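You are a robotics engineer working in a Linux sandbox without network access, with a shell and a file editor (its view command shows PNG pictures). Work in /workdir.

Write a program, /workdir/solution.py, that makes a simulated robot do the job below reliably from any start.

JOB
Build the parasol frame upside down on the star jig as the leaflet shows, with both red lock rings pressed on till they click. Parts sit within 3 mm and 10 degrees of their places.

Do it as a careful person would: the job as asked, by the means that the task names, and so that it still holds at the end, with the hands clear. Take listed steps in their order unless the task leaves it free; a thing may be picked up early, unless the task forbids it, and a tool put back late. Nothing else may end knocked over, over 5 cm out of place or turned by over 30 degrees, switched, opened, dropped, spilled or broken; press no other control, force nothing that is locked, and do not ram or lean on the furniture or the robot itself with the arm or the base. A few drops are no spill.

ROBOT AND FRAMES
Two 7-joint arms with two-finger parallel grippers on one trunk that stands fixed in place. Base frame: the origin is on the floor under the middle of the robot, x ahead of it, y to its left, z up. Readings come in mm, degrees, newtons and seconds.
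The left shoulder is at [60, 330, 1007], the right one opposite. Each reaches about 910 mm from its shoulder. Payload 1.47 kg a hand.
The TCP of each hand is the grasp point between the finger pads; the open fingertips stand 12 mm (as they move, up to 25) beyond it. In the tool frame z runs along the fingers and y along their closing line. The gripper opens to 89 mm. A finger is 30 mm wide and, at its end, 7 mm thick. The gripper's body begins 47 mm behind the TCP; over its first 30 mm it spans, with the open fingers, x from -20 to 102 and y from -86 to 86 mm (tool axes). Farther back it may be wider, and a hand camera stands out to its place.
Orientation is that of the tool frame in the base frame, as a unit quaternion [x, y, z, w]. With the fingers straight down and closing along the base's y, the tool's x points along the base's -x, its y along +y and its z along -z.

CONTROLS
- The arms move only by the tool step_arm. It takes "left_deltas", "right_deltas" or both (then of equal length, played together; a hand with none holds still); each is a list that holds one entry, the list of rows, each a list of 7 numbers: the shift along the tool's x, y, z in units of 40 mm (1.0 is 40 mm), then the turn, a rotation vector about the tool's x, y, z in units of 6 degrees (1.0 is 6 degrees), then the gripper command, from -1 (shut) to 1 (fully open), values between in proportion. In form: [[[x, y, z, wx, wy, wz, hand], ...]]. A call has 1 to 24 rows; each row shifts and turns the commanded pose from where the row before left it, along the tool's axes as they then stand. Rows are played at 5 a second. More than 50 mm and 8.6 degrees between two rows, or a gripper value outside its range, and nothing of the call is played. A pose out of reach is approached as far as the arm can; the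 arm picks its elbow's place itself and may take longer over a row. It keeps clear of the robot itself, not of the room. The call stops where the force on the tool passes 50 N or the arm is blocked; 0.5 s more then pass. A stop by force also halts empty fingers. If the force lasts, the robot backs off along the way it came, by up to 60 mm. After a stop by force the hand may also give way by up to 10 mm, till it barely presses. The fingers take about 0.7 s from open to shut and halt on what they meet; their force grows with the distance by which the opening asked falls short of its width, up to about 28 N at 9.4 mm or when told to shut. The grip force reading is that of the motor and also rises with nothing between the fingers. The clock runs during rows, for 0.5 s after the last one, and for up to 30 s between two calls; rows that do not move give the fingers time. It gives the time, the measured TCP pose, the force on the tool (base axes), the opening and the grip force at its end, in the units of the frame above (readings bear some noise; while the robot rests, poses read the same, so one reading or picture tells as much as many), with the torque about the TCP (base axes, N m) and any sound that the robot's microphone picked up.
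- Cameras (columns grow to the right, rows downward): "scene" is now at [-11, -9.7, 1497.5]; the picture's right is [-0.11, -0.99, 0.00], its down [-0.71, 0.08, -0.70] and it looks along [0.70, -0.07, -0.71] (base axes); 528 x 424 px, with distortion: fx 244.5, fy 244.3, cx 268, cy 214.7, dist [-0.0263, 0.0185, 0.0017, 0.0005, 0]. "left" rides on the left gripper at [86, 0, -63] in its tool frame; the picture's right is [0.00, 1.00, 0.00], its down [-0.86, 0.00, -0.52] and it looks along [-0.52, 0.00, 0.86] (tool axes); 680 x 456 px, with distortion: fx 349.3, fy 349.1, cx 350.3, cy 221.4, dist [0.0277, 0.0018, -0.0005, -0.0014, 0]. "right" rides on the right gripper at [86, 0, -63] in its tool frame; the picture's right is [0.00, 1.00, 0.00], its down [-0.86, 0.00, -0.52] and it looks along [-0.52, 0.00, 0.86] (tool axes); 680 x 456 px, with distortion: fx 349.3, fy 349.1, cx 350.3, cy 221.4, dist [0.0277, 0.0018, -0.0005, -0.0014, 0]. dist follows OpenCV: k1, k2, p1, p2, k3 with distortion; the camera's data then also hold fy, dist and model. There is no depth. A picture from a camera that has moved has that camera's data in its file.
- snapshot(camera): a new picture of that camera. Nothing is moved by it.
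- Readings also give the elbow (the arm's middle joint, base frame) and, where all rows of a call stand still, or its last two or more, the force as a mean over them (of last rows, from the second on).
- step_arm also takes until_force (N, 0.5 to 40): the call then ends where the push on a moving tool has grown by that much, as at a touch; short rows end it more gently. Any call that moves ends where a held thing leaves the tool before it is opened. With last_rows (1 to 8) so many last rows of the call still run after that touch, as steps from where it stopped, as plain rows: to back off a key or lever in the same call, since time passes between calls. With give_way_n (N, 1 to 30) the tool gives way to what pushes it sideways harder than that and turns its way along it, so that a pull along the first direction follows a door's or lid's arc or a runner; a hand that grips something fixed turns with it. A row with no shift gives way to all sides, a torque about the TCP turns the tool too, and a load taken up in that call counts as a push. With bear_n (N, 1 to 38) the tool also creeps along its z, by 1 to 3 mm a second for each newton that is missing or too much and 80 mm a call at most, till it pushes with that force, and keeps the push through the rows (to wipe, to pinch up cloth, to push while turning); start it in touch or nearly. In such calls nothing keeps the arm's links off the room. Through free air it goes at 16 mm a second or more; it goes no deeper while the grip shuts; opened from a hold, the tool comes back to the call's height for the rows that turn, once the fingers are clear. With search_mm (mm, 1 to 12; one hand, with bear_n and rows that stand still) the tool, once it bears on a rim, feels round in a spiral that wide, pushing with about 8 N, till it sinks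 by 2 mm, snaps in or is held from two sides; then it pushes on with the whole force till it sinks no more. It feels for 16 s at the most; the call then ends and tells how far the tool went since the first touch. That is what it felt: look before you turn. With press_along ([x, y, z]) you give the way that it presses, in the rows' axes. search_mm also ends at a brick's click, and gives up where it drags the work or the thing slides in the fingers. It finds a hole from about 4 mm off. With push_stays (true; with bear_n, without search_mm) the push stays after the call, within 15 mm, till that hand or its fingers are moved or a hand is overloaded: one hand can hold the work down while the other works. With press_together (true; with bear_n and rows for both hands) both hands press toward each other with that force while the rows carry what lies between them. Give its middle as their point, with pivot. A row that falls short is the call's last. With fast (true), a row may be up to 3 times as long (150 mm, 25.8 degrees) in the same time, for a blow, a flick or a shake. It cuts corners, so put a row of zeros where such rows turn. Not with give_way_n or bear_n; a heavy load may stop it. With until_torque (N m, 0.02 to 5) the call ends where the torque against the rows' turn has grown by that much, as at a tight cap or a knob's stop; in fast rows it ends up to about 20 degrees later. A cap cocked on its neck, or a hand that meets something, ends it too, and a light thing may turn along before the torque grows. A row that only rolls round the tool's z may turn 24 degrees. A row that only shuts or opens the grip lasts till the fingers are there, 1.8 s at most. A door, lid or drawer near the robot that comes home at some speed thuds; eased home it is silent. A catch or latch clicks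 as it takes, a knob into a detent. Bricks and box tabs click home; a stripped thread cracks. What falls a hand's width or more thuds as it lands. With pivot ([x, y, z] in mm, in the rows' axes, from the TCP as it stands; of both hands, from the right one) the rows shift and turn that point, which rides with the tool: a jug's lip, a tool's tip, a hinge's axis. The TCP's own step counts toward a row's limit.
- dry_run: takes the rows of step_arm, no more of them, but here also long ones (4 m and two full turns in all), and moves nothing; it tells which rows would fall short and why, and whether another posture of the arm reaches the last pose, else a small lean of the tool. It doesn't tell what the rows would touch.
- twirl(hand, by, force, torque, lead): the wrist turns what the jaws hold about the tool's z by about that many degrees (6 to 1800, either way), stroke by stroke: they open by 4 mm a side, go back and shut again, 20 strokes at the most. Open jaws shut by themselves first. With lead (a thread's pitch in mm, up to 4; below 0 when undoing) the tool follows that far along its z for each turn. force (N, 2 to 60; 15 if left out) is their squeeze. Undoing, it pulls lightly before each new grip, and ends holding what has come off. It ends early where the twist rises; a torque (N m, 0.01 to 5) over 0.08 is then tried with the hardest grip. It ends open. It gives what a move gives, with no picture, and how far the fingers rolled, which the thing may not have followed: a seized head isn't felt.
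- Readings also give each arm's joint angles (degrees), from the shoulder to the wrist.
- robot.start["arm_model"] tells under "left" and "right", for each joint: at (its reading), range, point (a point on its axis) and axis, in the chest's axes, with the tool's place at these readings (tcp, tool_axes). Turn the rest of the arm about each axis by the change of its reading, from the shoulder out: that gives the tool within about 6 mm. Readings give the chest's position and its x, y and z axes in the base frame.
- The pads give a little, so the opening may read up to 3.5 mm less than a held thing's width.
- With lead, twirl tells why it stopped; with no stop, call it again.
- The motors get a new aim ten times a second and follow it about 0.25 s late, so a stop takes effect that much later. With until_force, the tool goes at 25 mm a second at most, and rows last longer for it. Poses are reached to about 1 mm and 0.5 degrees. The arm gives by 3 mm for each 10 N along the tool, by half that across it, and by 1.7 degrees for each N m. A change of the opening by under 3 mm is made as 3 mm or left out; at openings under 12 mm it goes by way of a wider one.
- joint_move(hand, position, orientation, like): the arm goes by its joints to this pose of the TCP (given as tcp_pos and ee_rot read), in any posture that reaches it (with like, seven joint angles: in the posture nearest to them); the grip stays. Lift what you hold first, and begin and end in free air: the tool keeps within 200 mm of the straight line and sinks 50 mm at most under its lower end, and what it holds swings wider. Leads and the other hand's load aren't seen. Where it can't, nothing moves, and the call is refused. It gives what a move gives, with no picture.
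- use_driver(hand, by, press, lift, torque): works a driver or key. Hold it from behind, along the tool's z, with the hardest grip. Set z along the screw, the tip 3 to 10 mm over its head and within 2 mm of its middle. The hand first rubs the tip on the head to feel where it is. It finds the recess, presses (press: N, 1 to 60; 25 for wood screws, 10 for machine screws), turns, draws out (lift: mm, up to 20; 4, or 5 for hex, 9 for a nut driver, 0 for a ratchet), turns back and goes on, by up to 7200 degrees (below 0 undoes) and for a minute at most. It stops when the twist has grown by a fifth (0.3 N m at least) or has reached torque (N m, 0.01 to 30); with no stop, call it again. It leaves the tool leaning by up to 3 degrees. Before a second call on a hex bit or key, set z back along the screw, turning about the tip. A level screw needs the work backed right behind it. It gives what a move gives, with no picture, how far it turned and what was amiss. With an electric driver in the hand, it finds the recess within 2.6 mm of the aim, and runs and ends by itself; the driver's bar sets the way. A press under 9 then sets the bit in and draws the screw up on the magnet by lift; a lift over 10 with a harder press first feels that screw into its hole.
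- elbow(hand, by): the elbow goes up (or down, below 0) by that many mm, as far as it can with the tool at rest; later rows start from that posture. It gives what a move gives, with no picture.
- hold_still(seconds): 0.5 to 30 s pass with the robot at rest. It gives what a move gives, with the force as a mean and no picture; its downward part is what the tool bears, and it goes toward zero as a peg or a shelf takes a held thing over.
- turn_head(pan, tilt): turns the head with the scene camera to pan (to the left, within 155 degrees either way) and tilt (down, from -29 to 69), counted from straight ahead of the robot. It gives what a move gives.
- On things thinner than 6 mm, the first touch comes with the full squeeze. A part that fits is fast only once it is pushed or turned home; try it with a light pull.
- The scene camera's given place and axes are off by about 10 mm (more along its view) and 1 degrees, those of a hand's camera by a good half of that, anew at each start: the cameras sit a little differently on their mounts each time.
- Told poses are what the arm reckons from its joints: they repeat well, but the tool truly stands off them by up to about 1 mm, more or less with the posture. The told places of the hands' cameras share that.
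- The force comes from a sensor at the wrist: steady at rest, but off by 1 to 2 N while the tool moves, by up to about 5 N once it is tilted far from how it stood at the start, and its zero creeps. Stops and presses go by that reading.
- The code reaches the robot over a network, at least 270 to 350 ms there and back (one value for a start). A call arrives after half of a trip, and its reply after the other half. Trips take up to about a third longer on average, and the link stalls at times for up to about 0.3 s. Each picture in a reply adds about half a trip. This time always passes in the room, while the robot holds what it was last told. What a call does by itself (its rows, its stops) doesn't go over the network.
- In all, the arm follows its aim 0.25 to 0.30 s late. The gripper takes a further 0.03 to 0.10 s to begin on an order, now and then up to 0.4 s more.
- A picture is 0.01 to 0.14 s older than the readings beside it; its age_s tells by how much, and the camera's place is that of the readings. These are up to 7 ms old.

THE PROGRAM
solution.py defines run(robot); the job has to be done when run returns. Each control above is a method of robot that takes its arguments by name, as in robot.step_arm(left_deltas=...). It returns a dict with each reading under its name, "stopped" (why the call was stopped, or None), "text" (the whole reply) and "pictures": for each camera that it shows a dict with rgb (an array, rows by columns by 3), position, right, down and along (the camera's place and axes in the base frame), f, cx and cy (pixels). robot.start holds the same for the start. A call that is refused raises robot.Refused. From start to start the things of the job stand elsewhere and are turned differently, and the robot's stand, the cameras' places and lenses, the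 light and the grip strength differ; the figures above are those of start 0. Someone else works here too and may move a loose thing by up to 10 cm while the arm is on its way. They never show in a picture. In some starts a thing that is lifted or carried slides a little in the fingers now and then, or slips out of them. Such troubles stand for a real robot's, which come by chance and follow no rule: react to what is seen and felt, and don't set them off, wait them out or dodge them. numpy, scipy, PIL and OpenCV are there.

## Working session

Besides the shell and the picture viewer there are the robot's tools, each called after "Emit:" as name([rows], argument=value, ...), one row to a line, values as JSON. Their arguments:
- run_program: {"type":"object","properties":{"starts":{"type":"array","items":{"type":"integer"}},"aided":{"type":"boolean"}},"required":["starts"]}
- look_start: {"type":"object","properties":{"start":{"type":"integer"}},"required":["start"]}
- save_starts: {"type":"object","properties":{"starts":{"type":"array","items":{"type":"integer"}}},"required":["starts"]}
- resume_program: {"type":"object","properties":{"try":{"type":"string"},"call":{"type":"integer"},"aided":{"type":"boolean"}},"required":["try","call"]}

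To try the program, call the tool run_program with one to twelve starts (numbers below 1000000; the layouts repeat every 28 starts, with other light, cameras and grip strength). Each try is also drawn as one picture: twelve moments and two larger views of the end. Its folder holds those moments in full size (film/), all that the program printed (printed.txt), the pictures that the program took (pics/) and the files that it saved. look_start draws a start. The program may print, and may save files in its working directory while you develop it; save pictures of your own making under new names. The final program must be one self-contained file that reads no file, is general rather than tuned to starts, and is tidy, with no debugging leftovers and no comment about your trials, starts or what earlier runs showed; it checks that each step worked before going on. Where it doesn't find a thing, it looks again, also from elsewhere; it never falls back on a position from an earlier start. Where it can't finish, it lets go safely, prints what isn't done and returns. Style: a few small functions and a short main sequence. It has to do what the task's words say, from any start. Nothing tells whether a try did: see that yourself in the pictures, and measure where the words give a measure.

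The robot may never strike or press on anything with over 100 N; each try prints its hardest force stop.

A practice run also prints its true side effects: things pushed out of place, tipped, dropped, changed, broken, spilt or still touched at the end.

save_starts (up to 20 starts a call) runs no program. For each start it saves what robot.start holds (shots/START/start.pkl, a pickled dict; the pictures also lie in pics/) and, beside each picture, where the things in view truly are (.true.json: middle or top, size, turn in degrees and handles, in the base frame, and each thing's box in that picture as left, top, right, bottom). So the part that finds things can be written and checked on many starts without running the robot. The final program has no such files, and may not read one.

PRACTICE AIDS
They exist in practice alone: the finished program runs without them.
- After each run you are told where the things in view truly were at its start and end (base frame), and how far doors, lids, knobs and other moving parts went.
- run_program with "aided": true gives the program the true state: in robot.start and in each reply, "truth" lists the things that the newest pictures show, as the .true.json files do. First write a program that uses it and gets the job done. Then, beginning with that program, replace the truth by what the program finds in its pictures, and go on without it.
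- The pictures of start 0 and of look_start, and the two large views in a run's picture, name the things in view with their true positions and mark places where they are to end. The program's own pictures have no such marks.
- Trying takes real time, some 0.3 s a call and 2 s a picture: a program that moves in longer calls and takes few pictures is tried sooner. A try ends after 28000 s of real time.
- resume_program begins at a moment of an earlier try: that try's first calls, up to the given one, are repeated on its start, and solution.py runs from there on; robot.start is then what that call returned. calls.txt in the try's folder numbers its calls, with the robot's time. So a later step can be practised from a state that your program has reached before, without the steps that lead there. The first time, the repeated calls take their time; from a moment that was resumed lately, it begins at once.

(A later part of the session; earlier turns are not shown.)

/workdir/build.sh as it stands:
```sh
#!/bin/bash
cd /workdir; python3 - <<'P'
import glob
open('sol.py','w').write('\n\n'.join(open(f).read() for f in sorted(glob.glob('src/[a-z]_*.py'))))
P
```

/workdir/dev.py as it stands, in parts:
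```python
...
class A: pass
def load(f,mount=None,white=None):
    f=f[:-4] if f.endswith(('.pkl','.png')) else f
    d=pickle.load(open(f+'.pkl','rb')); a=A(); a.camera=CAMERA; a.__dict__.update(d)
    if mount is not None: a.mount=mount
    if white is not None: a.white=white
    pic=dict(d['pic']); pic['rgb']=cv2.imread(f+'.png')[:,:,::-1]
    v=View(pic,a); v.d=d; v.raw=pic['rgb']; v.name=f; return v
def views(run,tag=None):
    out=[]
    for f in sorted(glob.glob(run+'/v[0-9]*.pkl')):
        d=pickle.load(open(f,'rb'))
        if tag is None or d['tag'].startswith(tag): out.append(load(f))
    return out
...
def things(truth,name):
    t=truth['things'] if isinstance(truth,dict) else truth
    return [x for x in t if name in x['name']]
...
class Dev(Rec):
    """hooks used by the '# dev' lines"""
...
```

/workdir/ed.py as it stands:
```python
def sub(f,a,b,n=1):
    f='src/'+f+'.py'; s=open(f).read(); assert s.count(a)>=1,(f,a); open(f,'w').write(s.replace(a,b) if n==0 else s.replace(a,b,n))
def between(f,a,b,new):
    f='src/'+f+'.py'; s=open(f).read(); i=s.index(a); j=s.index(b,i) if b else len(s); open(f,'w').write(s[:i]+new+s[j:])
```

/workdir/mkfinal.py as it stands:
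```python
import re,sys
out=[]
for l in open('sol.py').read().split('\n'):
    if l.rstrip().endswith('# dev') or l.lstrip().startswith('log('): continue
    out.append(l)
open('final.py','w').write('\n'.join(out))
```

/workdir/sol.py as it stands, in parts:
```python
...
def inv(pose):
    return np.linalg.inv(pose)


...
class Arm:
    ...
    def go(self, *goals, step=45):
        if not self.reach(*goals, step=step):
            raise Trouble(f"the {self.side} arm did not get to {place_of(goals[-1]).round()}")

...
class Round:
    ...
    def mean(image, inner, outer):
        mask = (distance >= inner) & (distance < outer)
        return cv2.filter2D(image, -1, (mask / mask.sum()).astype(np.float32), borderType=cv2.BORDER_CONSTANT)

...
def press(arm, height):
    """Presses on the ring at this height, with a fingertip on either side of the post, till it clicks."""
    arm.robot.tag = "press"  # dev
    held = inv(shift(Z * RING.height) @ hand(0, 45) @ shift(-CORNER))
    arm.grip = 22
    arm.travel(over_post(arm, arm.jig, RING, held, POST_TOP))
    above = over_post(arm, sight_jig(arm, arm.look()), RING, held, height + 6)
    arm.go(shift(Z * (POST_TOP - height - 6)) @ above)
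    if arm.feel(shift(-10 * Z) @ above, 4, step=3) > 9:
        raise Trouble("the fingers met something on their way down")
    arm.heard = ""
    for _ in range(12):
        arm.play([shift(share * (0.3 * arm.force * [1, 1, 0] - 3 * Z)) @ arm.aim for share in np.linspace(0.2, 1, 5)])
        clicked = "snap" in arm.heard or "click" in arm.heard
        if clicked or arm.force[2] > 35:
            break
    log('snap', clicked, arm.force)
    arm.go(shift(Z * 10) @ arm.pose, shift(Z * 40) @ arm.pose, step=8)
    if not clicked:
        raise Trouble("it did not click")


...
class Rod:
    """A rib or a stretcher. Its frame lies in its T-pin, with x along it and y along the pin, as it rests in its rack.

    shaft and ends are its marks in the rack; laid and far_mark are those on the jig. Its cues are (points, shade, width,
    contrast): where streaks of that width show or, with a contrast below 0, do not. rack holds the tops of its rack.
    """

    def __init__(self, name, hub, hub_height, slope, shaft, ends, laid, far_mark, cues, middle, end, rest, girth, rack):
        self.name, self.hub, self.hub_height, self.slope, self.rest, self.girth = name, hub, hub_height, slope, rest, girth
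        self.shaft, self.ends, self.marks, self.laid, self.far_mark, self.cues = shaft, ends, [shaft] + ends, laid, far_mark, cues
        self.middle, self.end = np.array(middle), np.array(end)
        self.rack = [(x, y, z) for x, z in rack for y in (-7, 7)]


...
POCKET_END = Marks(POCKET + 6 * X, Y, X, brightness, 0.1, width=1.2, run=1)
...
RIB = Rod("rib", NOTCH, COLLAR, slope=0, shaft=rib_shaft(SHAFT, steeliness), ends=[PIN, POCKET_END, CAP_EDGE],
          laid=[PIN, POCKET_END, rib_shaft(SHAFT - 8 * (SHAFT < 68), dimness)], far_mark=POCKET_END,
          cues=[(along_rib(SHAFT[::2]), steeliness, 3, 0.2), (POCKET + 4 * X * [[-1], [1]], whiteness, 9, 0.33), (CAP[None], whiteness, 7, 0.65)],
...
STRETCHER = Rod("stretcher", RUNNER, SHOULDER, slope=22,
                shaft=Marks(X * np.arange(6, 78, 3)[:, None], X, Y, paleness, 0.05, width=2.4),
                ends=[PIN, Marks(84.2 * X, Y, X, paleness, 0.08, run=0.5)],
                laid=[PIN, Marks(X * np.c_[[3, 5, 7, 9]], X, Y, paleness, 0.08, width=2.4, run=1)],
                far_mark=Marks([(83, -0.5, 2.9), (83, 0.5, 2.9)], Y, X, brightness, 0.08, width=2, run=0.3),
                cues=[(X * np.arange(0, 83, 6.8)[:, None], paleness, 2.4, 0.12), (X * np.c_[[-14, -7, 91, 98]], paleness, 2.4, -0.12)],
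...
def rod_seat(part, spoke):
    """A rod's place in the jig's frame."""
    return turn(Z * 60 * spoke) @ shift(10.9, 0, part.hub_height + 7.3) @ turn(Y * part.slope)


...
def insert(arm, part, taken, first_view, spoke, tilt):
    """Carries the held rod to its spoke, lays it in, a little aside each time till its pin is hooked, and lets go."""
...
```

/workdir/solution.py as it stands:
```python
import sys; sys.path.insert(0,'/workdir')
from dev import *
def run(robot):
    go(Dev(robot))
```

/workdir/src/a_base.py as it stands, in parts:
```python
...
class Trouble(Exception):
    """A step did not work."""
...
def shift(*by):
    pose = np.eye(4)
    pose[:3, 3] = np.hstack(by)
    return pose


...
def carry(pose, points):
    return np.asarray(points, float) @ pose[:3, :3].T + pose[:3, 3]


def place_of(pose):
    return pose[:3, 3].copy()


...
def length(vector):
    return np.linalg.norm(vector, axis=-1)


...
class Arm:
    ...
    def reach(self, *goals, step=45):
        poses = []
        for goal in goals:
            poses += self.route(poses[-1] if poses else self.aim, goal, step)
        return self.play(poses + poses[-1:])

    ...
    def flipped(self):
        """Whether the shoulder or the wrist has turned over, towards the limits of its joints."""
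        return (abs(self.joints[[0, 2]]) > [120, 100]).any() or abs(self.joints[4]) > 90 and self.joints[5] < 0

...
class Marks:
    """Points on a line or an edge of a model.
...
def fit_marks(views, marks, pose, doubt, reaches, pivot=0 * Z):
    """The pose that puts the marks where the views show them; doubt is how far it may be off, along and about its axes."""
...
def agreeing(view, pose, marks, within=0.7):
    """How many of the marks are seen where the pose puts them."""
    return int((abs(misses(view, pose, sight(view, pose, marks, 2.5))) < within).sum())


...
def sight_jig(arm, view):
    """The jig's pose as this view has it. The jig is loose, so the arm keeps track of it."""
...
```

View /workdir/pics/a.png

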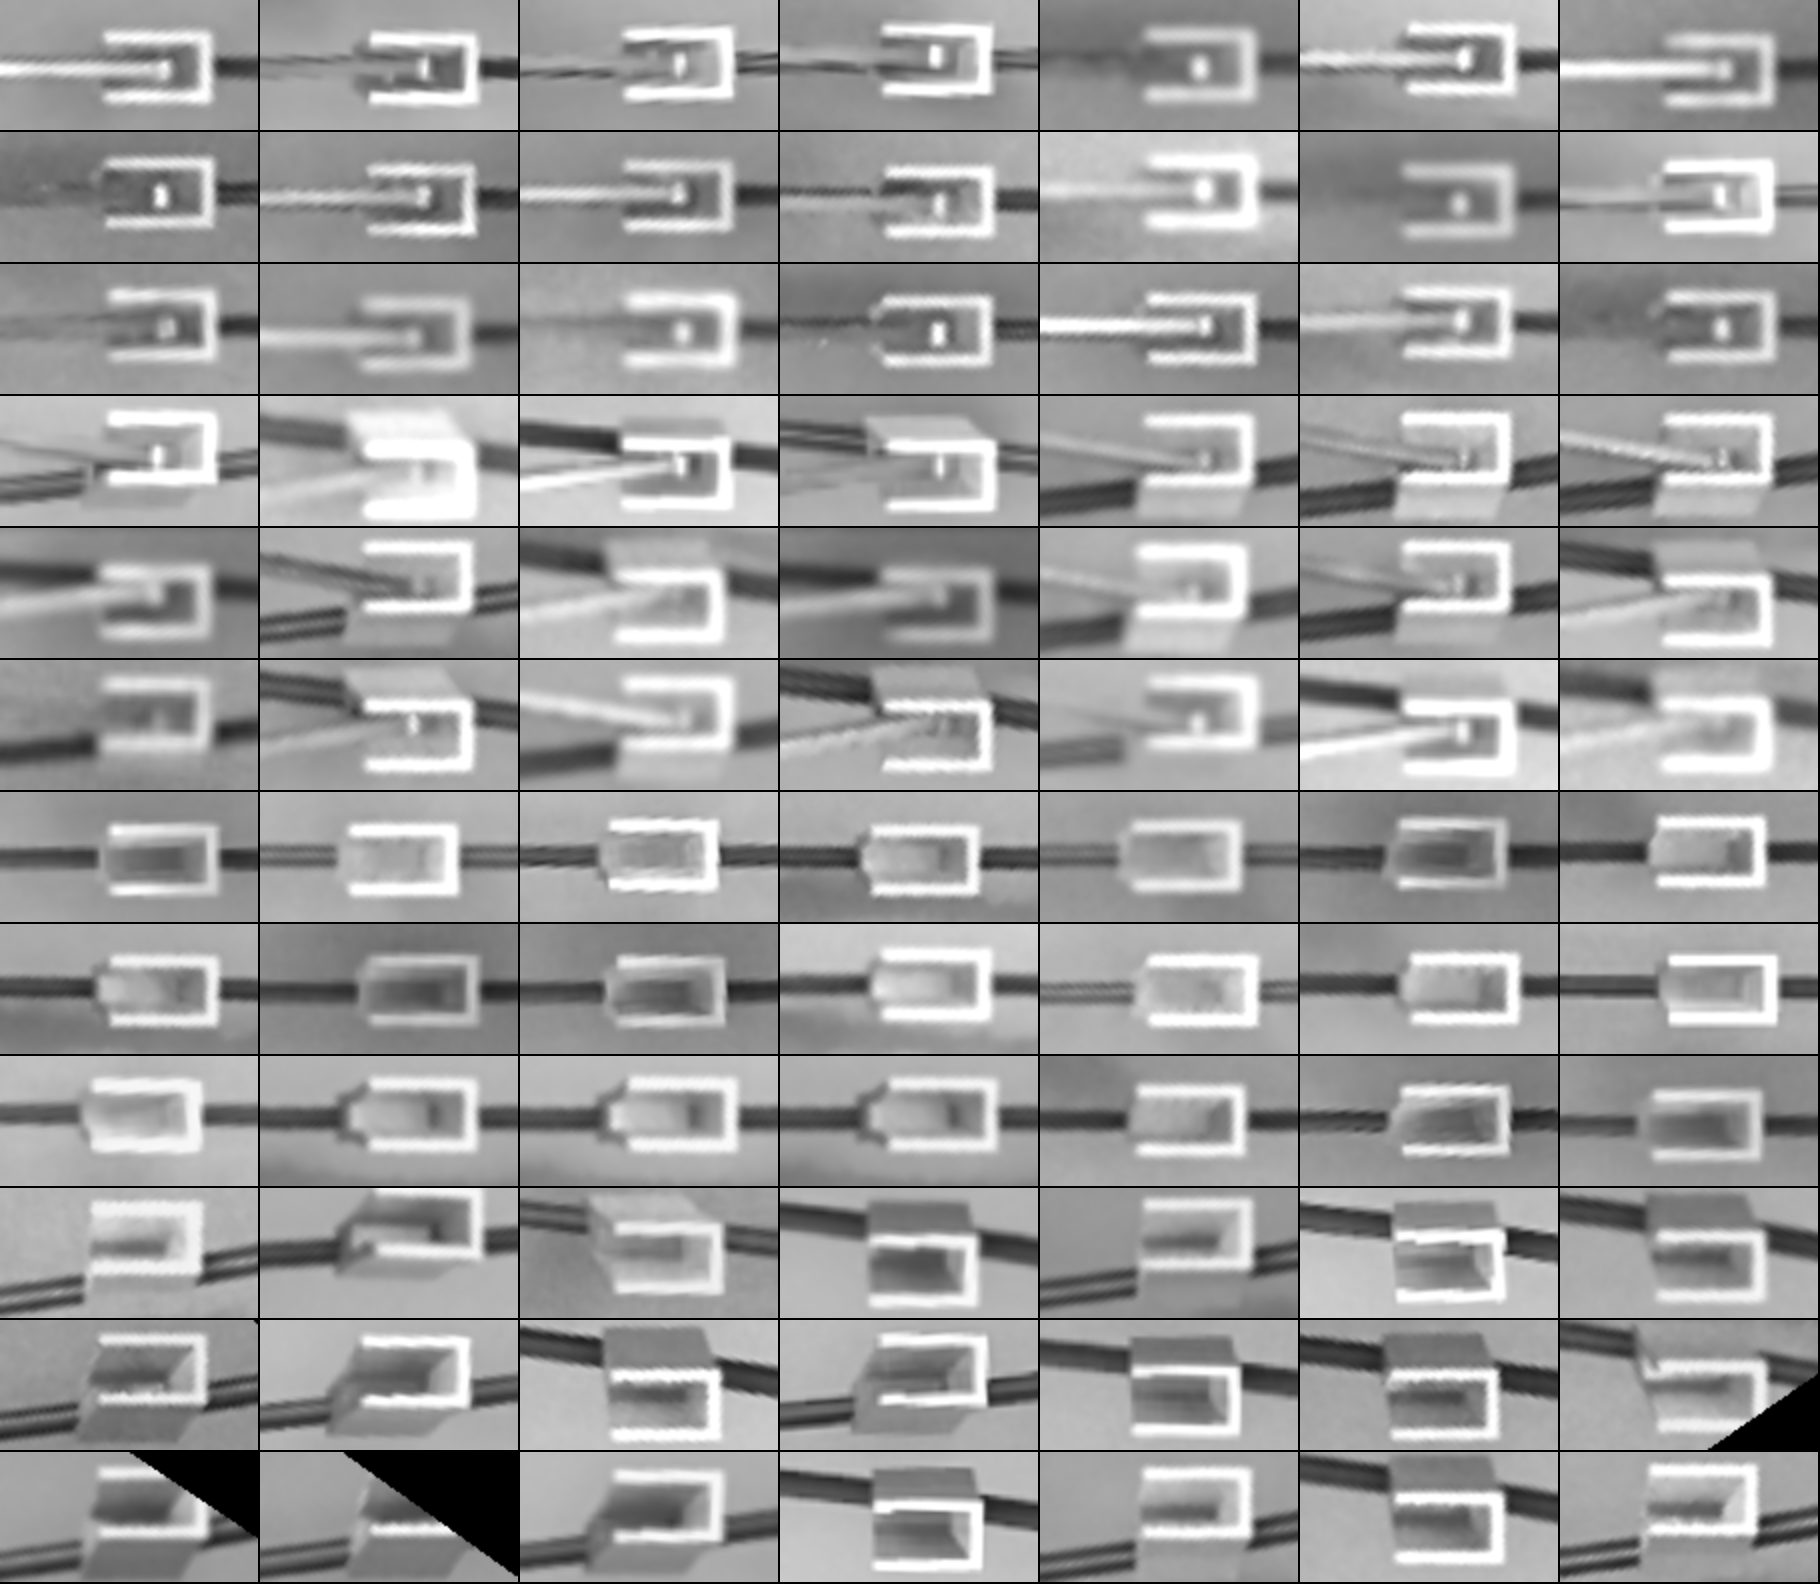

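```bash
cd /workdir && cat > t_far3.py <<'E'
from dev import *
sol.log=lambda *x:0
part=STRETCHER
cands={(w,l):Marks([(82.2,0,2.9)], X, Y, brightness, l, width=w, run=0.5) for w in(1,1.5,2) for l in(.04,.07)}
res={}
for run in sorted(sum((glob.glob('runs/'+r+'*') for r in sys.argv[1:]),[])):
  for v in views(run,'after '):
    t=v.d['tag'].split()
    if len(t)<3 or not v.d['truth']: continue
    k=int(t[-1]); a=A(); a.jig=v.d['jig']
    try: jig=sight_jig(a,v)
    except Trouble: continue
    S=jig@rod_seat(part,k)
    pos=t[1]=='stretcher'
    if pos:
        ts=[length(np.array(t['centre'])-carry(S,part.middle)) for t in things(v.d['truth'],part.name)]
        if not ts or min(ts)>4: continue
    pose=fit_marks([v],part.laid,S,[4,0,0,0,5,3],(7,4,2),part.end) if pos else S
    side=abs(carry(inv(S),place_of(v.camera))[1])>45
    res.setdefault((pos,side),[]).append([agreeing(v,pose,[part.far_mark],1.5)>0]+[agreeing(v,pose,[m],1.5)>0 for m in cands.values()])
print(list(cands))
for p in sorted(res):
    r=np.array(res[p]); print(p,len(r),r.mean(0),(r|r[:,:1]).mean(0))
E
python3 t_far3.py 044 040 034 031
```

```text
[(1, 0.04), (1, 0.07), (1.5, 0.04), (1.5, 0.07), (2, 0.04), (2, 0.07)]
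(False, np.False_) 108 [0.01 0.08 0.04 0.07 0.04 0.03 0.01] [0.01 0.09 0.05 0.08 0.05 0.04 0.02]
(False, np.True_) 117 [0.03 0.14 0.14 0.14 0.14 0.13 0.13] [0.03 0.17 0.17 0.17 0.17 0.16 0.16]
(True, np.False_) 94 [0.9  0.96 0.96 0.9  0.87 0.89 0.88] [0.9  1.   1.   0.98 0.98 0.99 0.99]
(True, np.True_) 105 [0.48 0.05 0.05 0.08 0.08 0.06 0.06] [0.48 0.5  0.5  0.5  0.5  0.5  0.5 ]
```

```bash
cd /workdir && python3 - <<'E'
import glob,re,collections
c=collections.Counter()
for run in sorted(glob.glob('runs/04*')+glob.glob('runs/034*')+glob.glob('runs/031*')):
    last=None
    for l in open(run+'/log.txt'):
        if l.startswith('on_spoke'): last=l
        if l.startswith('RES') and last and ('RES rib' in l or 'RES stre' in l):
            c[(l.split()[1],re.findall(r'\[([^\[]*)\]$',last.strip())[0])]+=1; last=None
print(sorted(c.items()))
E
```

```text
[(('rib', '1, 0'), 14), (('rib', '1, 1'), 85), (('rib', '1, 1, 1'), 1), (('stretcher', '0, 0, 1'), 1), (('stretcher', '0, 0, 2'), 3), (('stretcher', '0, 1'), 1), (('stretcher', '1, 0'), 2), (('stretcher', '1, 1'), 4), (('stretcher', '1, 2'), 3), (('stretcher', '2, 0'), 29), (('stretcher', '2, 1'), 10), (('stretcher', '2, 2'), 34), (('stretcher', '2, 2, 2'), 3)]
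```

```bash
cd /workdir && python3 - <<'E'
from ed import *
sub('d_rods','laid and far_mark are those on the jig','laid and far_marks are those on the jig')
sub('d_rods','laid, far_mark, cues, middle','laid, far_marks, cues, middle')
sub('d_rods','self.laid, self.far_mark, self.cues = shaft, ends, [shaft] + ends, laid, far_mark, cues','self.laid, self.far_marks, self.cues = shaft, ends, [shaft] + ends, laid, far_marks, cues')
sub('d_rods','far_mark=POCKET_END,','far_marks=[POCKET_END],')
sub('d_rods','''far_mark=Marks([(83, -0.5, 2.9), (83, 0.5, 2.9)], Y, X, brightness, 0.08, width=2, run=0.3),''','''far_marks=[Marks([(83, -0.5, 2.9), (83, 0.5, 2.9)], Y, X, brightness, 0.08, width=2, run=0.3),
                           Marks([(82.2, 0, 2.9)], X, Y, brightness, 0.07, width=1, run=0.5)],''')
sub('e_rods','[part.far_mark]','part.far_marks',0)
sub('a_base','''        return (abs(self.joints[[0, 2]]) > [120, 100]).any() or''','''        return (abs(self.joints[[0, 2, 4]]) > [120, 100, 165]).any() or''')
sub('c_take','''    arm.go(shift(Z * 10) @ arm.pose, shift(Z * 40) @ arm.pose, step=8)
    if not clicked:
        raise Trouble("it did not click")''','''    arm.reach(shift(Z * 10) @ arm.pose, shift(Z * 40) @ arm.pose, step=8)
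    if not clicked:
        raise Trouble("it did not click")''')
E
./build.sh; for f in runs/*/log.txt; do grep -n -E "left the tool|thud" $f | head -3 | sed "s|^|$(echo $f | cut -d/ -f2) |" | cut -c1-215; done | head -50
```

```text
024_start23 34:#32 step_arm left n=24  t=76.4 [626.1, 135.3, 924.5] F [0.0, 0.0, 0.2] w 0.0 gf 21.6 j [135, -52, -104, 98, -34, 58, -85] stopped in row 14 (left hand): the held thing left the tool; 
025_start0 278:#215 step_arm left n=24  t=447.8 [572.5, 60.3, 924.3] F [-0.4, 0.1, -0.4] w 0.0 gf 18.0 j [-105, -13, 133, 124, 12, 21, 33] stopped in row 19 (left hand): the held thing left the tool; ['heard: thud']
026_start5 464:#364 step_arm right n=2  t=785.6 [527.6, -255.1, 995.0] F [0.3, -0.3, 0.1] w 11.8 gf 0.0 j [85, 25, -95, 111, -140, -46, 152]  ['heard: thud']
028_start12 291:#229 step_arm left n=2  t=491.3 [557.3, 38.9, 995.4] F [0.8, -0.2, 0.2] w 42.9 gf 0.1 j [-91, -26, 99, 113, -104, -34, 112]  ['heard: thud']
028_start3 403:#320 step_arm left n=2  t=675.9 [556.9, -109.4, 995.0] F [0.3, 0.1, -1.0] w 42.4 gf 0.1 j [16, 32, 46, 86, 120, -32, -130]  ['heard: thud']
031_start3 646:#497 step_arm right n=24  t=1046.6 [490.8, -219.3, 924.9] F [0.3, 0.3, 0.1] w 0.0 gf 17.1 j [-12, -5, 17, 133, 31, 51, -120] stopped in row 15 (right hand): the held thing left the tool ['heard: thud'
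044_start71 691:#531 step_arm right n=12  t=1074.0 [558.6, 30.7, 862.3] F [-0.5, -0.5, -1.3] w 21.6 gf 0.0 j [1, 29, 29, 111, -124, 1, 106] stopped in row 5 (right hand): the held thing left the tool; 
044_start71 713:#551 step_arm right n=14  t=1112.4 [558.1, 30.2, 861.5] F [-1.0, -0.7, -1.3] w 21.6 gf 0.2 j [58, 30, -35, 126, -46, -30, 46] stopped in row 7 (right hand): the held thing left the tool; 
044_start76 328:#255 step_arm left n=7  t=500.8 [608.2, 183.8, 838.9] F [0.0, 0.1, 0.4] w 0.0 gf 14.0 j [50, 28, -43, 138, -30, -29, 40] stopped in row 6 (left hand): the held thing left the tool;  
```

```bash
cd /workdir && grep -l "fingers are empty" runs/*/log.txt; for r in 044_start76 040_start44 031_start3 025_start0; do echo == $r; grep -B7 -A1 -m1 "TROUBLE.*fingers are empty" runs/$r/log.txt | cut -c1-190; awk '/TROUBLE.*fingers are empty/{f=1} f&&/^examine/{print; exit}' runs/$r/log.txt; done
```

```text
runs/025_start0/log.txt
runs/028_start12/log.txt
runs/028_start3/log.txt
runs/028_start4/log.txt
runs/028_start7/log.txt
runs/031_start3/log.txt
runs/034_start18/log.txt
runs/040_start44/log.txt
runs/044_start76/log.txt
== 044_start76
#250 step_arm left n=6  t=493.3 [607.7, 184.2, 828.4] F [0.2, -0.2, -0.3] w 62.7 gf 0.0 j [50, 30, -42, 138, -29, -31, 39]  
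#251 look v058 left pre ring
pre [0.07 0.08 0.   0.   0.   0.71] 0.035112333
#252 step_arm left n=4  t=495.4 [608.5, 183.5, 798.9] F [0.1, -0.1, 0.2] w 40.8 gf 0.0 j [50, 37, -42, 136, -28, -35, 42]  
#253 step_arm left n=7 {'until_force': 3} t=497.6 [608.0, 183.7, 779.1] F [0.3, -0.1, -0.6] w 40.8 gf 0.1 j [49, 41, -41, 135, -25, -38, 42]  
#254 step_arm left n=2  t=499.0 [607.8, 183.7, 778.9] F [0.1, -0.3, -0.2] w 32.8 gf 23.0 j [49, 41, -41, 135, -25, -38, 42]  
#255 step_arm left n=7  t=500.8 [608.2, 183.8, 838.9] F [0.0, 0.1, 0.4] w 0.0 gf 14.0 j [50, 28, -43, 138, -30, -29, 40] stopped in row 6 (left hand): the held thing left the tool;  
TROUBLE ring the fingers are empty
#256 step_arm left n=2  t=502.2 [608.2, 183.9, 838.9] F [0.1, 0.5, -0.2] w 9.9 gf 0.0 j [50, 28, -43, 138, -30, -29, 40]  
examine [615.07 180.49 748.69   2.84  -0.97  -3.07] 2.9980762921518953 0.019580208
== 040_start44
#509 step_arm right n=10  t=1092.7 [721.0, -353.9, 925.1] F [0.2, -0.2, -0.2] w 62.7 gf 0.1 j [8, 27, -12, 94, 10, 42, -12]  
#510 step_arm right n=6  t=1094.9 [720.6, -353.6, 828.2] F [0.2, -0.1, 0.0] w 62.7 gf 0.0 j [8, 36, -11, 98, 14, 30, -15]  
#511 look v121 right pre ring
pre [0.37 0.38 0.   0.   0.   0.04] 0.04978531
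#512 step_arm right n=4  t=1097.4 [721.9, -353.3, 797.9] F [0.1, 0.1, -0.1] w 40.8 gf 0.0 j [7, 39, -10, 98, 15, 27, -16]  
#513 step_arm right n=7 {'until_force': 3} t=1099.7 [721.9, -353.0, 778.6] F [0.4, -0.2, 0.1] w 40.8 gf 0.1 j [6, 41, -9, 98, 15, 24, -16]  
#514 step_arm right n=2  t=1101.5 [721.7, -353.1, 778.3] F [0.2, 0.1, -0.2] w 0.0 gf 16.2 j [6, 41, -9, 98, 16, 24, -17]  
TROUBLE ring the fingers are empty
#515 step_arm right n=2  t=1103.0 [721.6, -353.1, 778.2] F [0.2, 0.2, -0.4] w 9.9 gf 0.1 j [6, 41, -9, 98, 16, 24, -17]  
examine [ 773.24 -368.73  741.56    1.28   -1.67   -6.19] 2.104514100337216 0.034722842
== 031_start3
#492 step_arm right n=4  t=1035.9 [416.7, -328.0, 796.3] F [0.5, 0.2, 0.4] w 40.8 gf 0.1 j [-13, 15, 10, 128, 4, 62, -169]  
#493 step_arm right n=7 {'until_force': 3} t=1038.3 [417.1, -327.8, 775.8] F [0.4, -0.1, 0.5] w 40.8 gf 0.0 j [-16, 18, 13, 129, 2, 59, -168]  
#494 step_arm right n=2  t=1039.8 [417.1, -328.0, 776.0] F [0.3, 0.1, 0.4] w 32.7 gf 27.6 j [-16, 18, 13, 129, 2, 59, -168]  
#495 step_arm right n=7  t=1042.1 [417.7, -328.4, 835.8] F [0.5, 0.0, 0.2] w 32.7 gf 27.7 j [-16, 10, 14, 127, 4, 68, -169]  
#496 look v122 right inhand ring
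in_hand [ 0.13 -0.2   0.89 -0.78 -2.17  0.  ] 0.092638046
#497 step_arm right n=24  t=1046.6 [490.8, -219.3, 924.9] F [0.3, 0.3, 0.1] w 0.0 gf 17.1 j [-12, -5, 17, 133, 31, 51, -120] stopped in row 15 (right hand): the held thing left the tool ['he
TROUBLE ring the fingers are empty
#498 step_arm right n=2  t=1048.2 [490.7, -219.2, 925.0] F [0.2, 0.3, 0.3] w 10.0 gf 0.0 j [-12, -6, 17, 133, 31, 51, -120]  
examine [ 485.78 -273.56  741.22    1.57    0.38    0.78] 1.6182715931015985 0.020467829
== 025_start0
#210 step_arm left n=4  t=436.8 [505.7, 294.9, 797.1] F [0.1, -0.2, -0.2] w 40.8 gf 0.1 j [-112, -30, 122, 126, 11, 45, 100]  
#211 step_arm left n=7 {'until_force': 3} t=439.0 [505.6, 294.6, 776.5] F [0.1, -0.3, 0.0] w 40.8 gf 0.2 j [-115, -32, 126, 127, 12, 42, 100]  
#212 step_arm left n=2  t=440.4 [505.6, 294.6, 776.5] F [0.3, -0.2, -0.2] w 32.8 gf 28.0 j [-115, -32, 126, 127, 12, 42, 100]  
#213 step_arm left n=7  t=442.7 [505.0, 294.2, 836.6] F [0.2, -0.3, -0.6] w 32.8 gf 27.7 j [-108, -25, 117, 126, 5, 50, 103]  
#214 look v046 left inhand ring
in_hand [-0.21 -0.07  0.94 -1.91 -0.32 -0.  ] 0.058905948
#215 step_arm left n=24  t=447.8 [572.5, 60.3, 924.3] F [-0.4, 0.1, -0.4] w 0.0 gf 18.0 j [-105, -13, 133, 124, 12, 21, 33] stopped in row 19 (left hand): the held thing left the tool; ['hea
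TROUBLE ring the fingers are empty
#216 step_arm left n=2  t=449.3 [572.2, 59.8, 924.6] F [-0.4, -0.1, -0.7] w 10.0 gf 0.0 j [-105, -13, 133, 124, 12, 21, 33]  
examine [509.   162.36 749.04   1.58  -0.91   5.32] 1.8257270718448575 0.01998382
```

```bash
cd /workdir && for r in 028_start4 028_start7 034_start18; do echo == $r; grep -B3 -A0 -m2 "TROUBLE.*fingers are empty" runs/$r/log.txt | cut -c1-190; done; grep -A12 -m1 "left the tool" runs/024_start23/log.txt | cut -c1-200; grep -m3 examine runs/024_start23/log.txt
```

```text
== 028_start4
#471 step_arm right n=4  t=924.4 [559.2, -36.9, 855.4] F [-0.5, -0.1, -0.1] w 15.2 gf 0.1 j [28, 20, 2, 114, 1, 32, -2]  
#472 step_arm right n=7 {'until_force': 3} t=926.7 [558.7, -37.7, 835.5] F [-0.5, 0.1, -0.1] w 15.2 gf 0.0 j [28, 22, 2, 115, 1, 29, -2]  
#473 step_arm right n=2  t=928.2 [558.6, -37.8, 835.5] F [-0.4, 0.1, 0.0] w 0.0 gf 20.8 j [28, 22, 2, 115, 1, 29, -2]  
TROUBLE stretcher the fingers are empty
--
#570 step_arm right n=4  t=1091.8 [558.4, -37.0, 856.9] F [-0.8, 0.3, 0.0] w 14.4 gf 0.1 j [30, 20, 0, 115, 2, 32, -4]  
#571 step_arm right n=7 {'until_force': 3} t=1094.0 [558.1, -36.7, 837.3] F [-0.8, -0.2, -0.3] w 14.4 gf 0.0 j [30, 22, 0, 116, 2, 29, -4]  
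#572 step_arm right n=2  t=1095.5 [558.0, -36.8, 837.1] F [-0.9, 0.1, -0.2] w 0.0 gf 22.7 j [30, 22, 0, 116, 2, 29, -4]  
TROUBLE stretcher the fingers are empty
== 028_start7
#606 step_arm right n=4  t=1217.5 [568.5, -39.4, 852.8] F [-0.4, 0.7, -0.2] w 14.3 gf 0.1 j [-19, 59, 69, 84, -42, 78, -100]  
#607 step_arm right n=7 {'until_force': 3} t=1219.8 [569.0, -39.5, 832.9] F [0.0, 1.0, 0.6] w 14.3 gf 0.0 j [-19, 61, 68, 85, -43, 76, -100]  
#608 step_arm right n=2  t=1221.5 [569.0, -39.6, 833.1] F [0.2, 1.3, 0.5] w 0.0 gf 22.7 j [-19, 61, 68, 85, -43, 76, -100]  
TROUBLE stretcher the fingers are empty
== 034_start18
#368 step_arm right n=4  t=727.5 [713.6, -88.5, 852.7] F [-0.2, 0.5, -0.2] w 15.1 gf 0.0 j [17, 52, 6, 58, -3, 67, -12]  
#369 step_arm right n=7 {'until_force': 3} t=729.7 [714.1, -88.4, 831.7] F [-0.3, 0.5, -0.4] w 15.1 gf 0.0 j [17, 54, 6, 60, -3, 65, -12]  
#370 step_arm right n=2  t=731.2 [714.2, -88.4, 832.2] F [-0.3, 0.3, -0.8] w 0.0 gf 21.8 j [17, 54, 6, 60, -3, 65, -12]  
TROUBLE stretcher the fingers are empty
--
#383 step_arm right n=4  t=754.2 [715.0, -88.9, 854.3] F [-0.4, 0.7, -0.5] w 15.1 gf 0.0 j [17, 56, 6, 51, -4, 73, -12]  
#384 step_arm right n=7 {'until_force': 3} t=756.5 [714.4, -88.8, 833.9] F [-0.3, 0.8, -0.6] w 15.1 gf 0.1 j [17, 57, 6, 53, -4, 70, -12]  
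#385 step_arm right n=2  t=757.9 [714.4, -88.7, 833.8] F [-0.3, 0.7, -0.4] w 0.0 gf 20.5 j [17, 57, 6, 53, -4, 70, -12]  
TROUBLE stretcher the fingers are empty
#32 step_arm left n=24  t=76.4 [626.1, 135.3, 924.5] F [0.0, 0.0, 0.2] w 0.0 gf 21.6 j [135, -52, -104, 98, -34, 58, -85] stopped in row 14 (left hand): the held thing left the tool; 
#33 step_arm left n=5  t=78.3 [625.4, 134.8, 995.5] F [0.0, 0.2, 0.2] w 0.0 gf 21.5 j [135, -49, -98, 91, -30, 67, -85]  
#34 joint_move left n=0 {'hand': 'left', 'position': [710.3014964109622, -8.650763418230245, 995.0], 'like': [27.50868050360703, 0.0, 0.0, 100.0, 0.0, 70.0, -42.35467525322673], 'orientation': [0.7496
#35 step_arm left n=6  t=84.1 [710.3, -8.7, 904.8] F [-0.2, 0.2, 0.2] w 0.0 gf 21.9 j [-1, 42, 30, 87, 38, 28, -83]  
#36 look v010 left inhand notch
#37 step_arm left n=4  t=86.5 [711.3, -7.8, 899.0] F [0.0, 0.1, 0.1] w 0.0 gf 21.7 j [-1, 43, 30, 87, 38, 28, -84]  
#38 step_arm left n=24 {'until_force': 6} t=89.2 [712.1, -8.2, 881.4] F [-0.1, 0.1, 1.0] w 0.0 gf 22.2 j [-1, 45, 31, 87, 38, 26, -86] stopped in row 9 (left hand): the force on the tool changed  
thread 85.84953913704479 [-23.17   0.    32.12  45.42 125.77  20.11]
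#39 step_arm left n=2  t=90.8 [711.1, -8.3, 881.5] F [-0.1, 0.1, 0.1] w 26.8 gf 0.0 j [-1, 45, 30, 87, 38, 27, -85]  
#40 step_arm left n=5  t=92.8 [711.6, -8.0, 911.7] F [0.1, 0.2, -0.2] w 26.8 gf 0.1 j [-1, 42, 30, 86, 37, 29, -82]  
#41 step_arm left n=14  t=96.5 [642.7, 21.5, 925.1] F [0.1, -0.3, 0.2] w 88.8 gf 0.1 j [17, 24, 21, 117, 50, -16, -50]  
#42 step_arm left n=5  t=98.4 [643.3, 21.0, 867.0] F [0.0, 0.0, 0.3] w 88.8 gf 0.2 j [7, 34, 32, 118, 39, -25, -46]  
#43 look v011 left after notch
```

```bash
cd /workdir && ./build.sh && python3 mkfinal.py && cp final.py solution.py && python3 -c "import solution" && grep -n "log(\|# dev\|six(" solution.py | head; wc solution.py; python3 - <<'E'
from dev import *
for r,name in (('024_start23','notch'),('044_start76','ring'),('031_start3','ring'),('025_start0','ring')):
    seen=[]
    for f in sorted(glob.glob('runs/'+r+'/v[0-9]*.pkl')):
        d=pickle.load(open(f,'rb'))
        for t in things(d['truth'],name) if d['truth'] else []:
            k=(tuple(np.round(np.array(t['centre'])/4)*4),t.get('tilt'))
            if k not in seen: seen.append(k)
    print(r,[(tuple(map(int,c)),t) for c,t in seen])
E
```

```text
608:        light, inner = np.log(np.nan_to_num(brightness(rgb)) + 0.05), cv2.erode(cover, np.ones((3, 3))) + 1e-6
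754:    return warmth(rgb).std() + np.log(brightness(rgb) + 0.05).std()
905:    return np.log(np.sqrt(rgb[..., 2] + 0.1) / (rgb[..., :2].max(-1) + 0.1))
 1244  8135 59922 solution.py
024_start23 [((552, 276, 756), 35), ((552, 276, 816), 35), ((676, 44, 756), 0)]
044_start76 [((616, 184, 752), 0), ((616, 180, 752), 0), ((616, 180, 816), 0), ((616, -64, 868), 3), ((616, -64, 776), 0), ((472, -268, 752), 23), ((472, -268, 808), 23)]
031_start3 [((564, 208, 752), 0), ((564, 212, 752), 0), ((564, 212, 812), 0), ((564, -116, 872), 4), ((564, -116, 776), 0), ((564, -112, 776), 0), ((420, -328, 752), 23), ((420, -328, 752), 22), ((420, -328, 808), 22), ((488, -272, 744), 0)]
025_start0 [((504, 288, 752), 28), ((504, 288, 812), 27), ((508, 160, 752), 0), ((508, 160, 812), 0), ((612, -64, 872), 3), ((616, -64, 776), 0)]
```

Emit:
run_program(starts=[77])

```text
start 77: the program ran to its end; ended at 860 s after 405 calls; force stops 0; side effects: none; picture: runs/045_start77/film.png
truly, at the start (base frame, mm): star jig middle [565.0, -15.0, 797.0], turned -90.0 degrees; wide notch middle [423.0, 258.0, 759.0], turned 152.0 degrees; wide runner middle [639.0, -420.0, 758.0], turned 52.0 degrees; curved rib middle [575.0, 316.0, 785.0], turned -4.0 degrees; silver stretcher middle [538.0, -237.0, 761.0], turned -1.0 degrees; curved rib middle [574.0, 290.0, 785.0], turned -4.0 degrees; silver stretcher middle [537.0, -263.0, 761.0], turned -1.0 degrees; curved rib middle [572.0, 264.0, 785.0], turned -4.0 degrees; silver stretcher middle [537.0, -289.0, 761.0], turned -1.0 degrees; curved rib middle [570.0, 238.0, 785.0], turned -4.0 degrees; silver stretcher middle [536.0, -315.0, 761.0], turned -1.0 degrees; curved rib middle [569.0, 212.0, 785.0], turned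 -4.0 degrees; silver stretcher middle [535.0, -341.0, 761.0], turned -1.0 degrees; curved rib middle [567.0, 187.0, 785.0], turned -4.0 degrees; silver stretcher middle [535.0, -367.0, 761.0], turned -1.0 degrees; red lock ring middle [578.0, 378.0, 744.0], turned 63.0 degrees
truly, at the end (base frame, mm): star jig middle [565.0, -15.0, 797.0], turned -90.0 degrees; wide notch middle [565.0, -15.0, 770.0], turned -150.0 degrees; wide runner middle [639.0, -420.0, 758.0], turned 52.0 degrees; curved rib middle [639.0, -57.0, 792.0], turned -30.0 degrees; silver stretcher middle [538.0, -237.0, 761.0], turned -1.0 degrees; curved rib middle [565.0, -100.0, 792.0], turned -90.0 degrees; silver stretcher middle [537.0, -263.0, 761.0], turned -1.0 degrees; curved rib middle [491.0, -57.0, 792.0], turned -150.0 degrees; silver stretcher middle [537.0, -289.0, 761.0], turned -1.0 degrees; curved rib middle [491.0, 28.0, 793.0], turned 150.0 degrees; silver stretcher middle [536.0, -315.0, 761.0], turned -1.0 degrees; curved rib middle [565.0, 71.0, 792.0], turned 90.0 degrees; silver stretcher middle [535.0, -341.0, 761.0], turned -1.0 degrees; curved rib middle [638.0, 28.0, 792.0], turned 30.0 degrees; silver stretcher middle [535.0, -367.0, 761.0], turned -1.0 degrees; red lock ring middle [565.0, -15.0, 775.0], turned 55.0 degrees
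runner: it has moved
runner: it has moved
runner: it has moved
runner: it has moved
runner: it has moved
runner: it has moved
runner: it has moved
runner: it has moved
Stopped at runner: no attempt worked. Not done: runner, stretcher 1, stretcher 2, stretcher 3, stretcher 4, stretcher 5, stretcher 6, ring on the runner, locking the runner
```

```bash
cd /workdir && ls runs/045_start77 runs/045_start77/pics | grep -v json | tr '\n' ' ' | cut -c1-2600; echo; grep -n "right" runs/045_start77/calls.txt | sed -n 1,40p | cut -c1-120
```

```text
runs/045_start77: calls.txt film film.png pics printed.txt solution.py  runs/045_start77/pics: 000_left.png 000_right.png 000_scene.png 007_left.png 010_left.png 014_left.png 017_left.png 019_left.png 022_left.png 024_left.png 028_left.png 032_left.png 036_left.png 042_left.png 046_left.png 061_left.png 068_left.png 072_left.png 077_left.png 080_left.png 083_left.png 097_left.png 100_left.png 103_left.png 106_left.png 111_left.png 114_left.png 117_left.png 130_left.png 133_left.png 135_left.png 139_left.png 143_left.png 148_left.png 150_left.png 163_left.png 166_left.png 168_left.png 172_left.png 176_left.png 181_left.png 183_left.png 196_left.png 199_left.png 202_left.png 205_left.png 209_left.png 213_left.png 215_left.png 227_left.png 230_left.png 232_left.png 235_left.png 240_left.png 243_left.png 245_left.png 256_left.png 259_left.png 261_left.png 264_left.png 268_left.png 271_left.png 276_left.png 282_left.png 294_left.png 297_left.png 310_right.png 312_right.png 315_right.png 318_right.png 320_right.png 322_right.png 324_right.png 327_right.png 330_right.png 334_right.png 338_right.png 340_right.png 343_right.png 346_right.png 350_right.png 354_right.png 356_right.png 359_right.png 362_right.png 366_right.png 370_right.png 372_right.png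 375_right.png 378_right.png 381_right.png 386_right.png 388_right.png 391_right.png 394_right.png 397_right.png 402_right.png 404_right.png 407_right.png 410_right.png 413_right.png 417_right.png 419_right.png 423_right.png 426_right.png 432_right.png 438_right.png 440_right.png 444_right.png 447_right.png 450_right.png 454_right.png 
```

```bash
cd /workdir && sed -n 262,300p runs/045_start77/calls.txt | cut -c1-130; python3 - <<'E'
import cv2,numpy as np
ims=[cv2.imread(f'runs/045_start77/pics/{n}_right.png') for n in(324,327,330,334)]
cv2.imwrite('pics/a.png',np.vstack([np.hstack(ims[:2]),np.hstack(ims[2:])]))
E
```

```text
262 535.9 s step_arm
263 537.8 s step_arm
264 541.1 s step_arm
265 546.4 s step_arm
266 550.5 s step_arm
267 550.8 s snapshot
268 555.1 s step_arm
269 555.5 s snapshot
270 560.7 s step_arm
271 562.6 s step_arm
272 562.9 s snapshot
273 567.5 s step_arm
274 567.8 s snapshot
275 571.9 s step_arm
276 572.2 s snapshot
277 577.7 s step_arm
278 578.0 s snapshot
279 581.6 s step_arm
280 581.9 s snapshot
281 585.3 s step_arm
282 587.2 s step_arm
283 587.5 s snapshot
284 591.4 s step_arm
285 593.2 s step_arm
286 593.5 s snapshot
287 601.6 s step_arm
288 603.7 s step_arm
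289 604.0 s snapshot
290 605.8 s step_arm
291 608.2 s step_arm
292 612.1 s step_arm
293 612.4 s snapshot
294 615.7 s step_arm
295 616.0 s snapshot
296 619.4 s step_arm
297 621.3 s step_arm
298 621.6 s snapshot
299 625.5 s step_arm
300 627.3 s step_arm
```

View /workdir/pics/a.png

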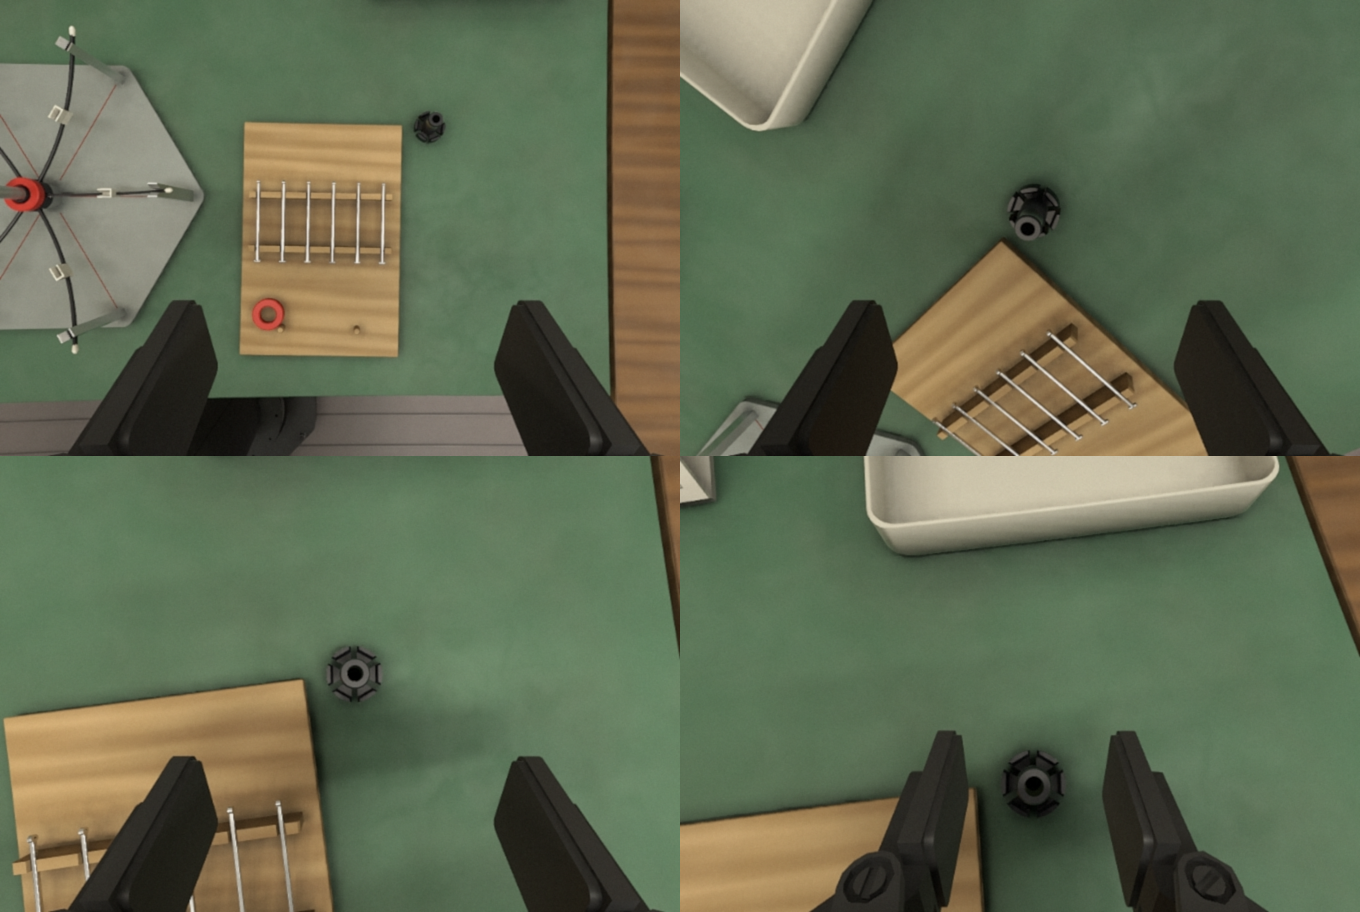

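```bash
cd /workdir && cat > solution.py <<'E'
import sys; sys.path.insert(0,'/workdir')
from dev import *
def run(robot):
    R=Dev(robot); R.first=10; R.last_step=11
    p=sol.persist; sol.persist=lambda a,n,f,t: p(a,n,f,2)
    go(R)
E
```

```text
(no output)
```

Emit:
resume_program(try="045_start77", call=263, aided=true)

```text
start 77: the program ran to its end; ended at 646 s after 46 calls; force stops 0; side effects: none; picture: runs/046_start77/film.png
truly, at the start (base frame, mm): star jig middle [565.0, -15.0, 797.0], turned -90.0 degrees; wide notch middle [423.0, 258.0, 759.0], turned 152.0 degrees; wide runner middle [639.0, -420.0, 758.0], turned 52.0 degrees; curved rib middle [575.0, 316.0, 785.0], turned -4.0 degrees; silver stretcher middle [538.0, -237.0, 761.0], turned -1.0 degrees; curved rib middle [574.0, 290.0, 785.0], turned -4.0 degrees; silver stretcher middle [537.0, -263.0, 761.0], turned -1.0 degrees; curved rib middle [572.0, 264.0, 785.0], turned -4.0 degrees; silver stretcher middle [537.0, -289.0, 761.0], turned -1.0 degrees; curved rib middle [570.0, 238.0, 785.0], turned -4.0 degrees; silver stretcher middle [536.0, -315.0, 761.0], turned -1.0 degrees; curved rib middle [569.0, 212.0, 785.0], turned -4.0 degrees; silver stretcher middle [535.0, -341.0, 761.0], turned -1.0 degrees; curved rib middle [567.0, 187.0, 785.0], turned -4.0 degrees; silver stretcher middle [535.0, -367.0, 761.0], turned -1.0 degrees; red lock ring middle [578.0, 378.0, 744.0], turned 63.0 degrees
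truly, at the end (base frame, mm): star jig middle [565.0, -15.0, 797.0], turned -90.0 degrees; wide notch middle [565.0, -14.0, 770.0], turned -149.0 degrees; wide runner middle [639.0, -420.0, 758.0], turned 52.0 degrees; curved rib middle [639.0, -57.0, 792.0], turned -30.0 degrees; silver stretcher middle [538.0, -237.0, 761.0], turned -1.0 degrees; curved rib middle [565.0, -100.0, 792.0], turned -90.0 degrees; silver stretcher middle [537.0, -263.0, 761.0], turned -1.0 degrees; curved rib middle [491.0, -57.0, 792.0], turned -150.0 degrees; silver stretcher middle [537.0, -289.0, 761.0], turned -1.0 degrees; curved rib middle [491.0, 28.0, 792.0], turned 150.0 degrees; silver stretcher middle [536.0, -315.0, 761.0], turned -1.0 degrees; curved rib middle [565.0, 71.0, 793.0], turned 90.0 degrees; silver stretcher middle [535.0, -341.0, 761.0], turned -1.0 degrees; curved rib middle [639.0, 28.0, 792.0], turned 30.0 degrees; silver stretcher middle [535.0, -367.0, 761.0], turned -1.0 degrees; red lock ring middle [565.0, -14.0, 775.0], turned 56.0 degrees
runner: it has moved
runner: it has moved
Stopped at runner: no attempt worked. Not done: runner
```

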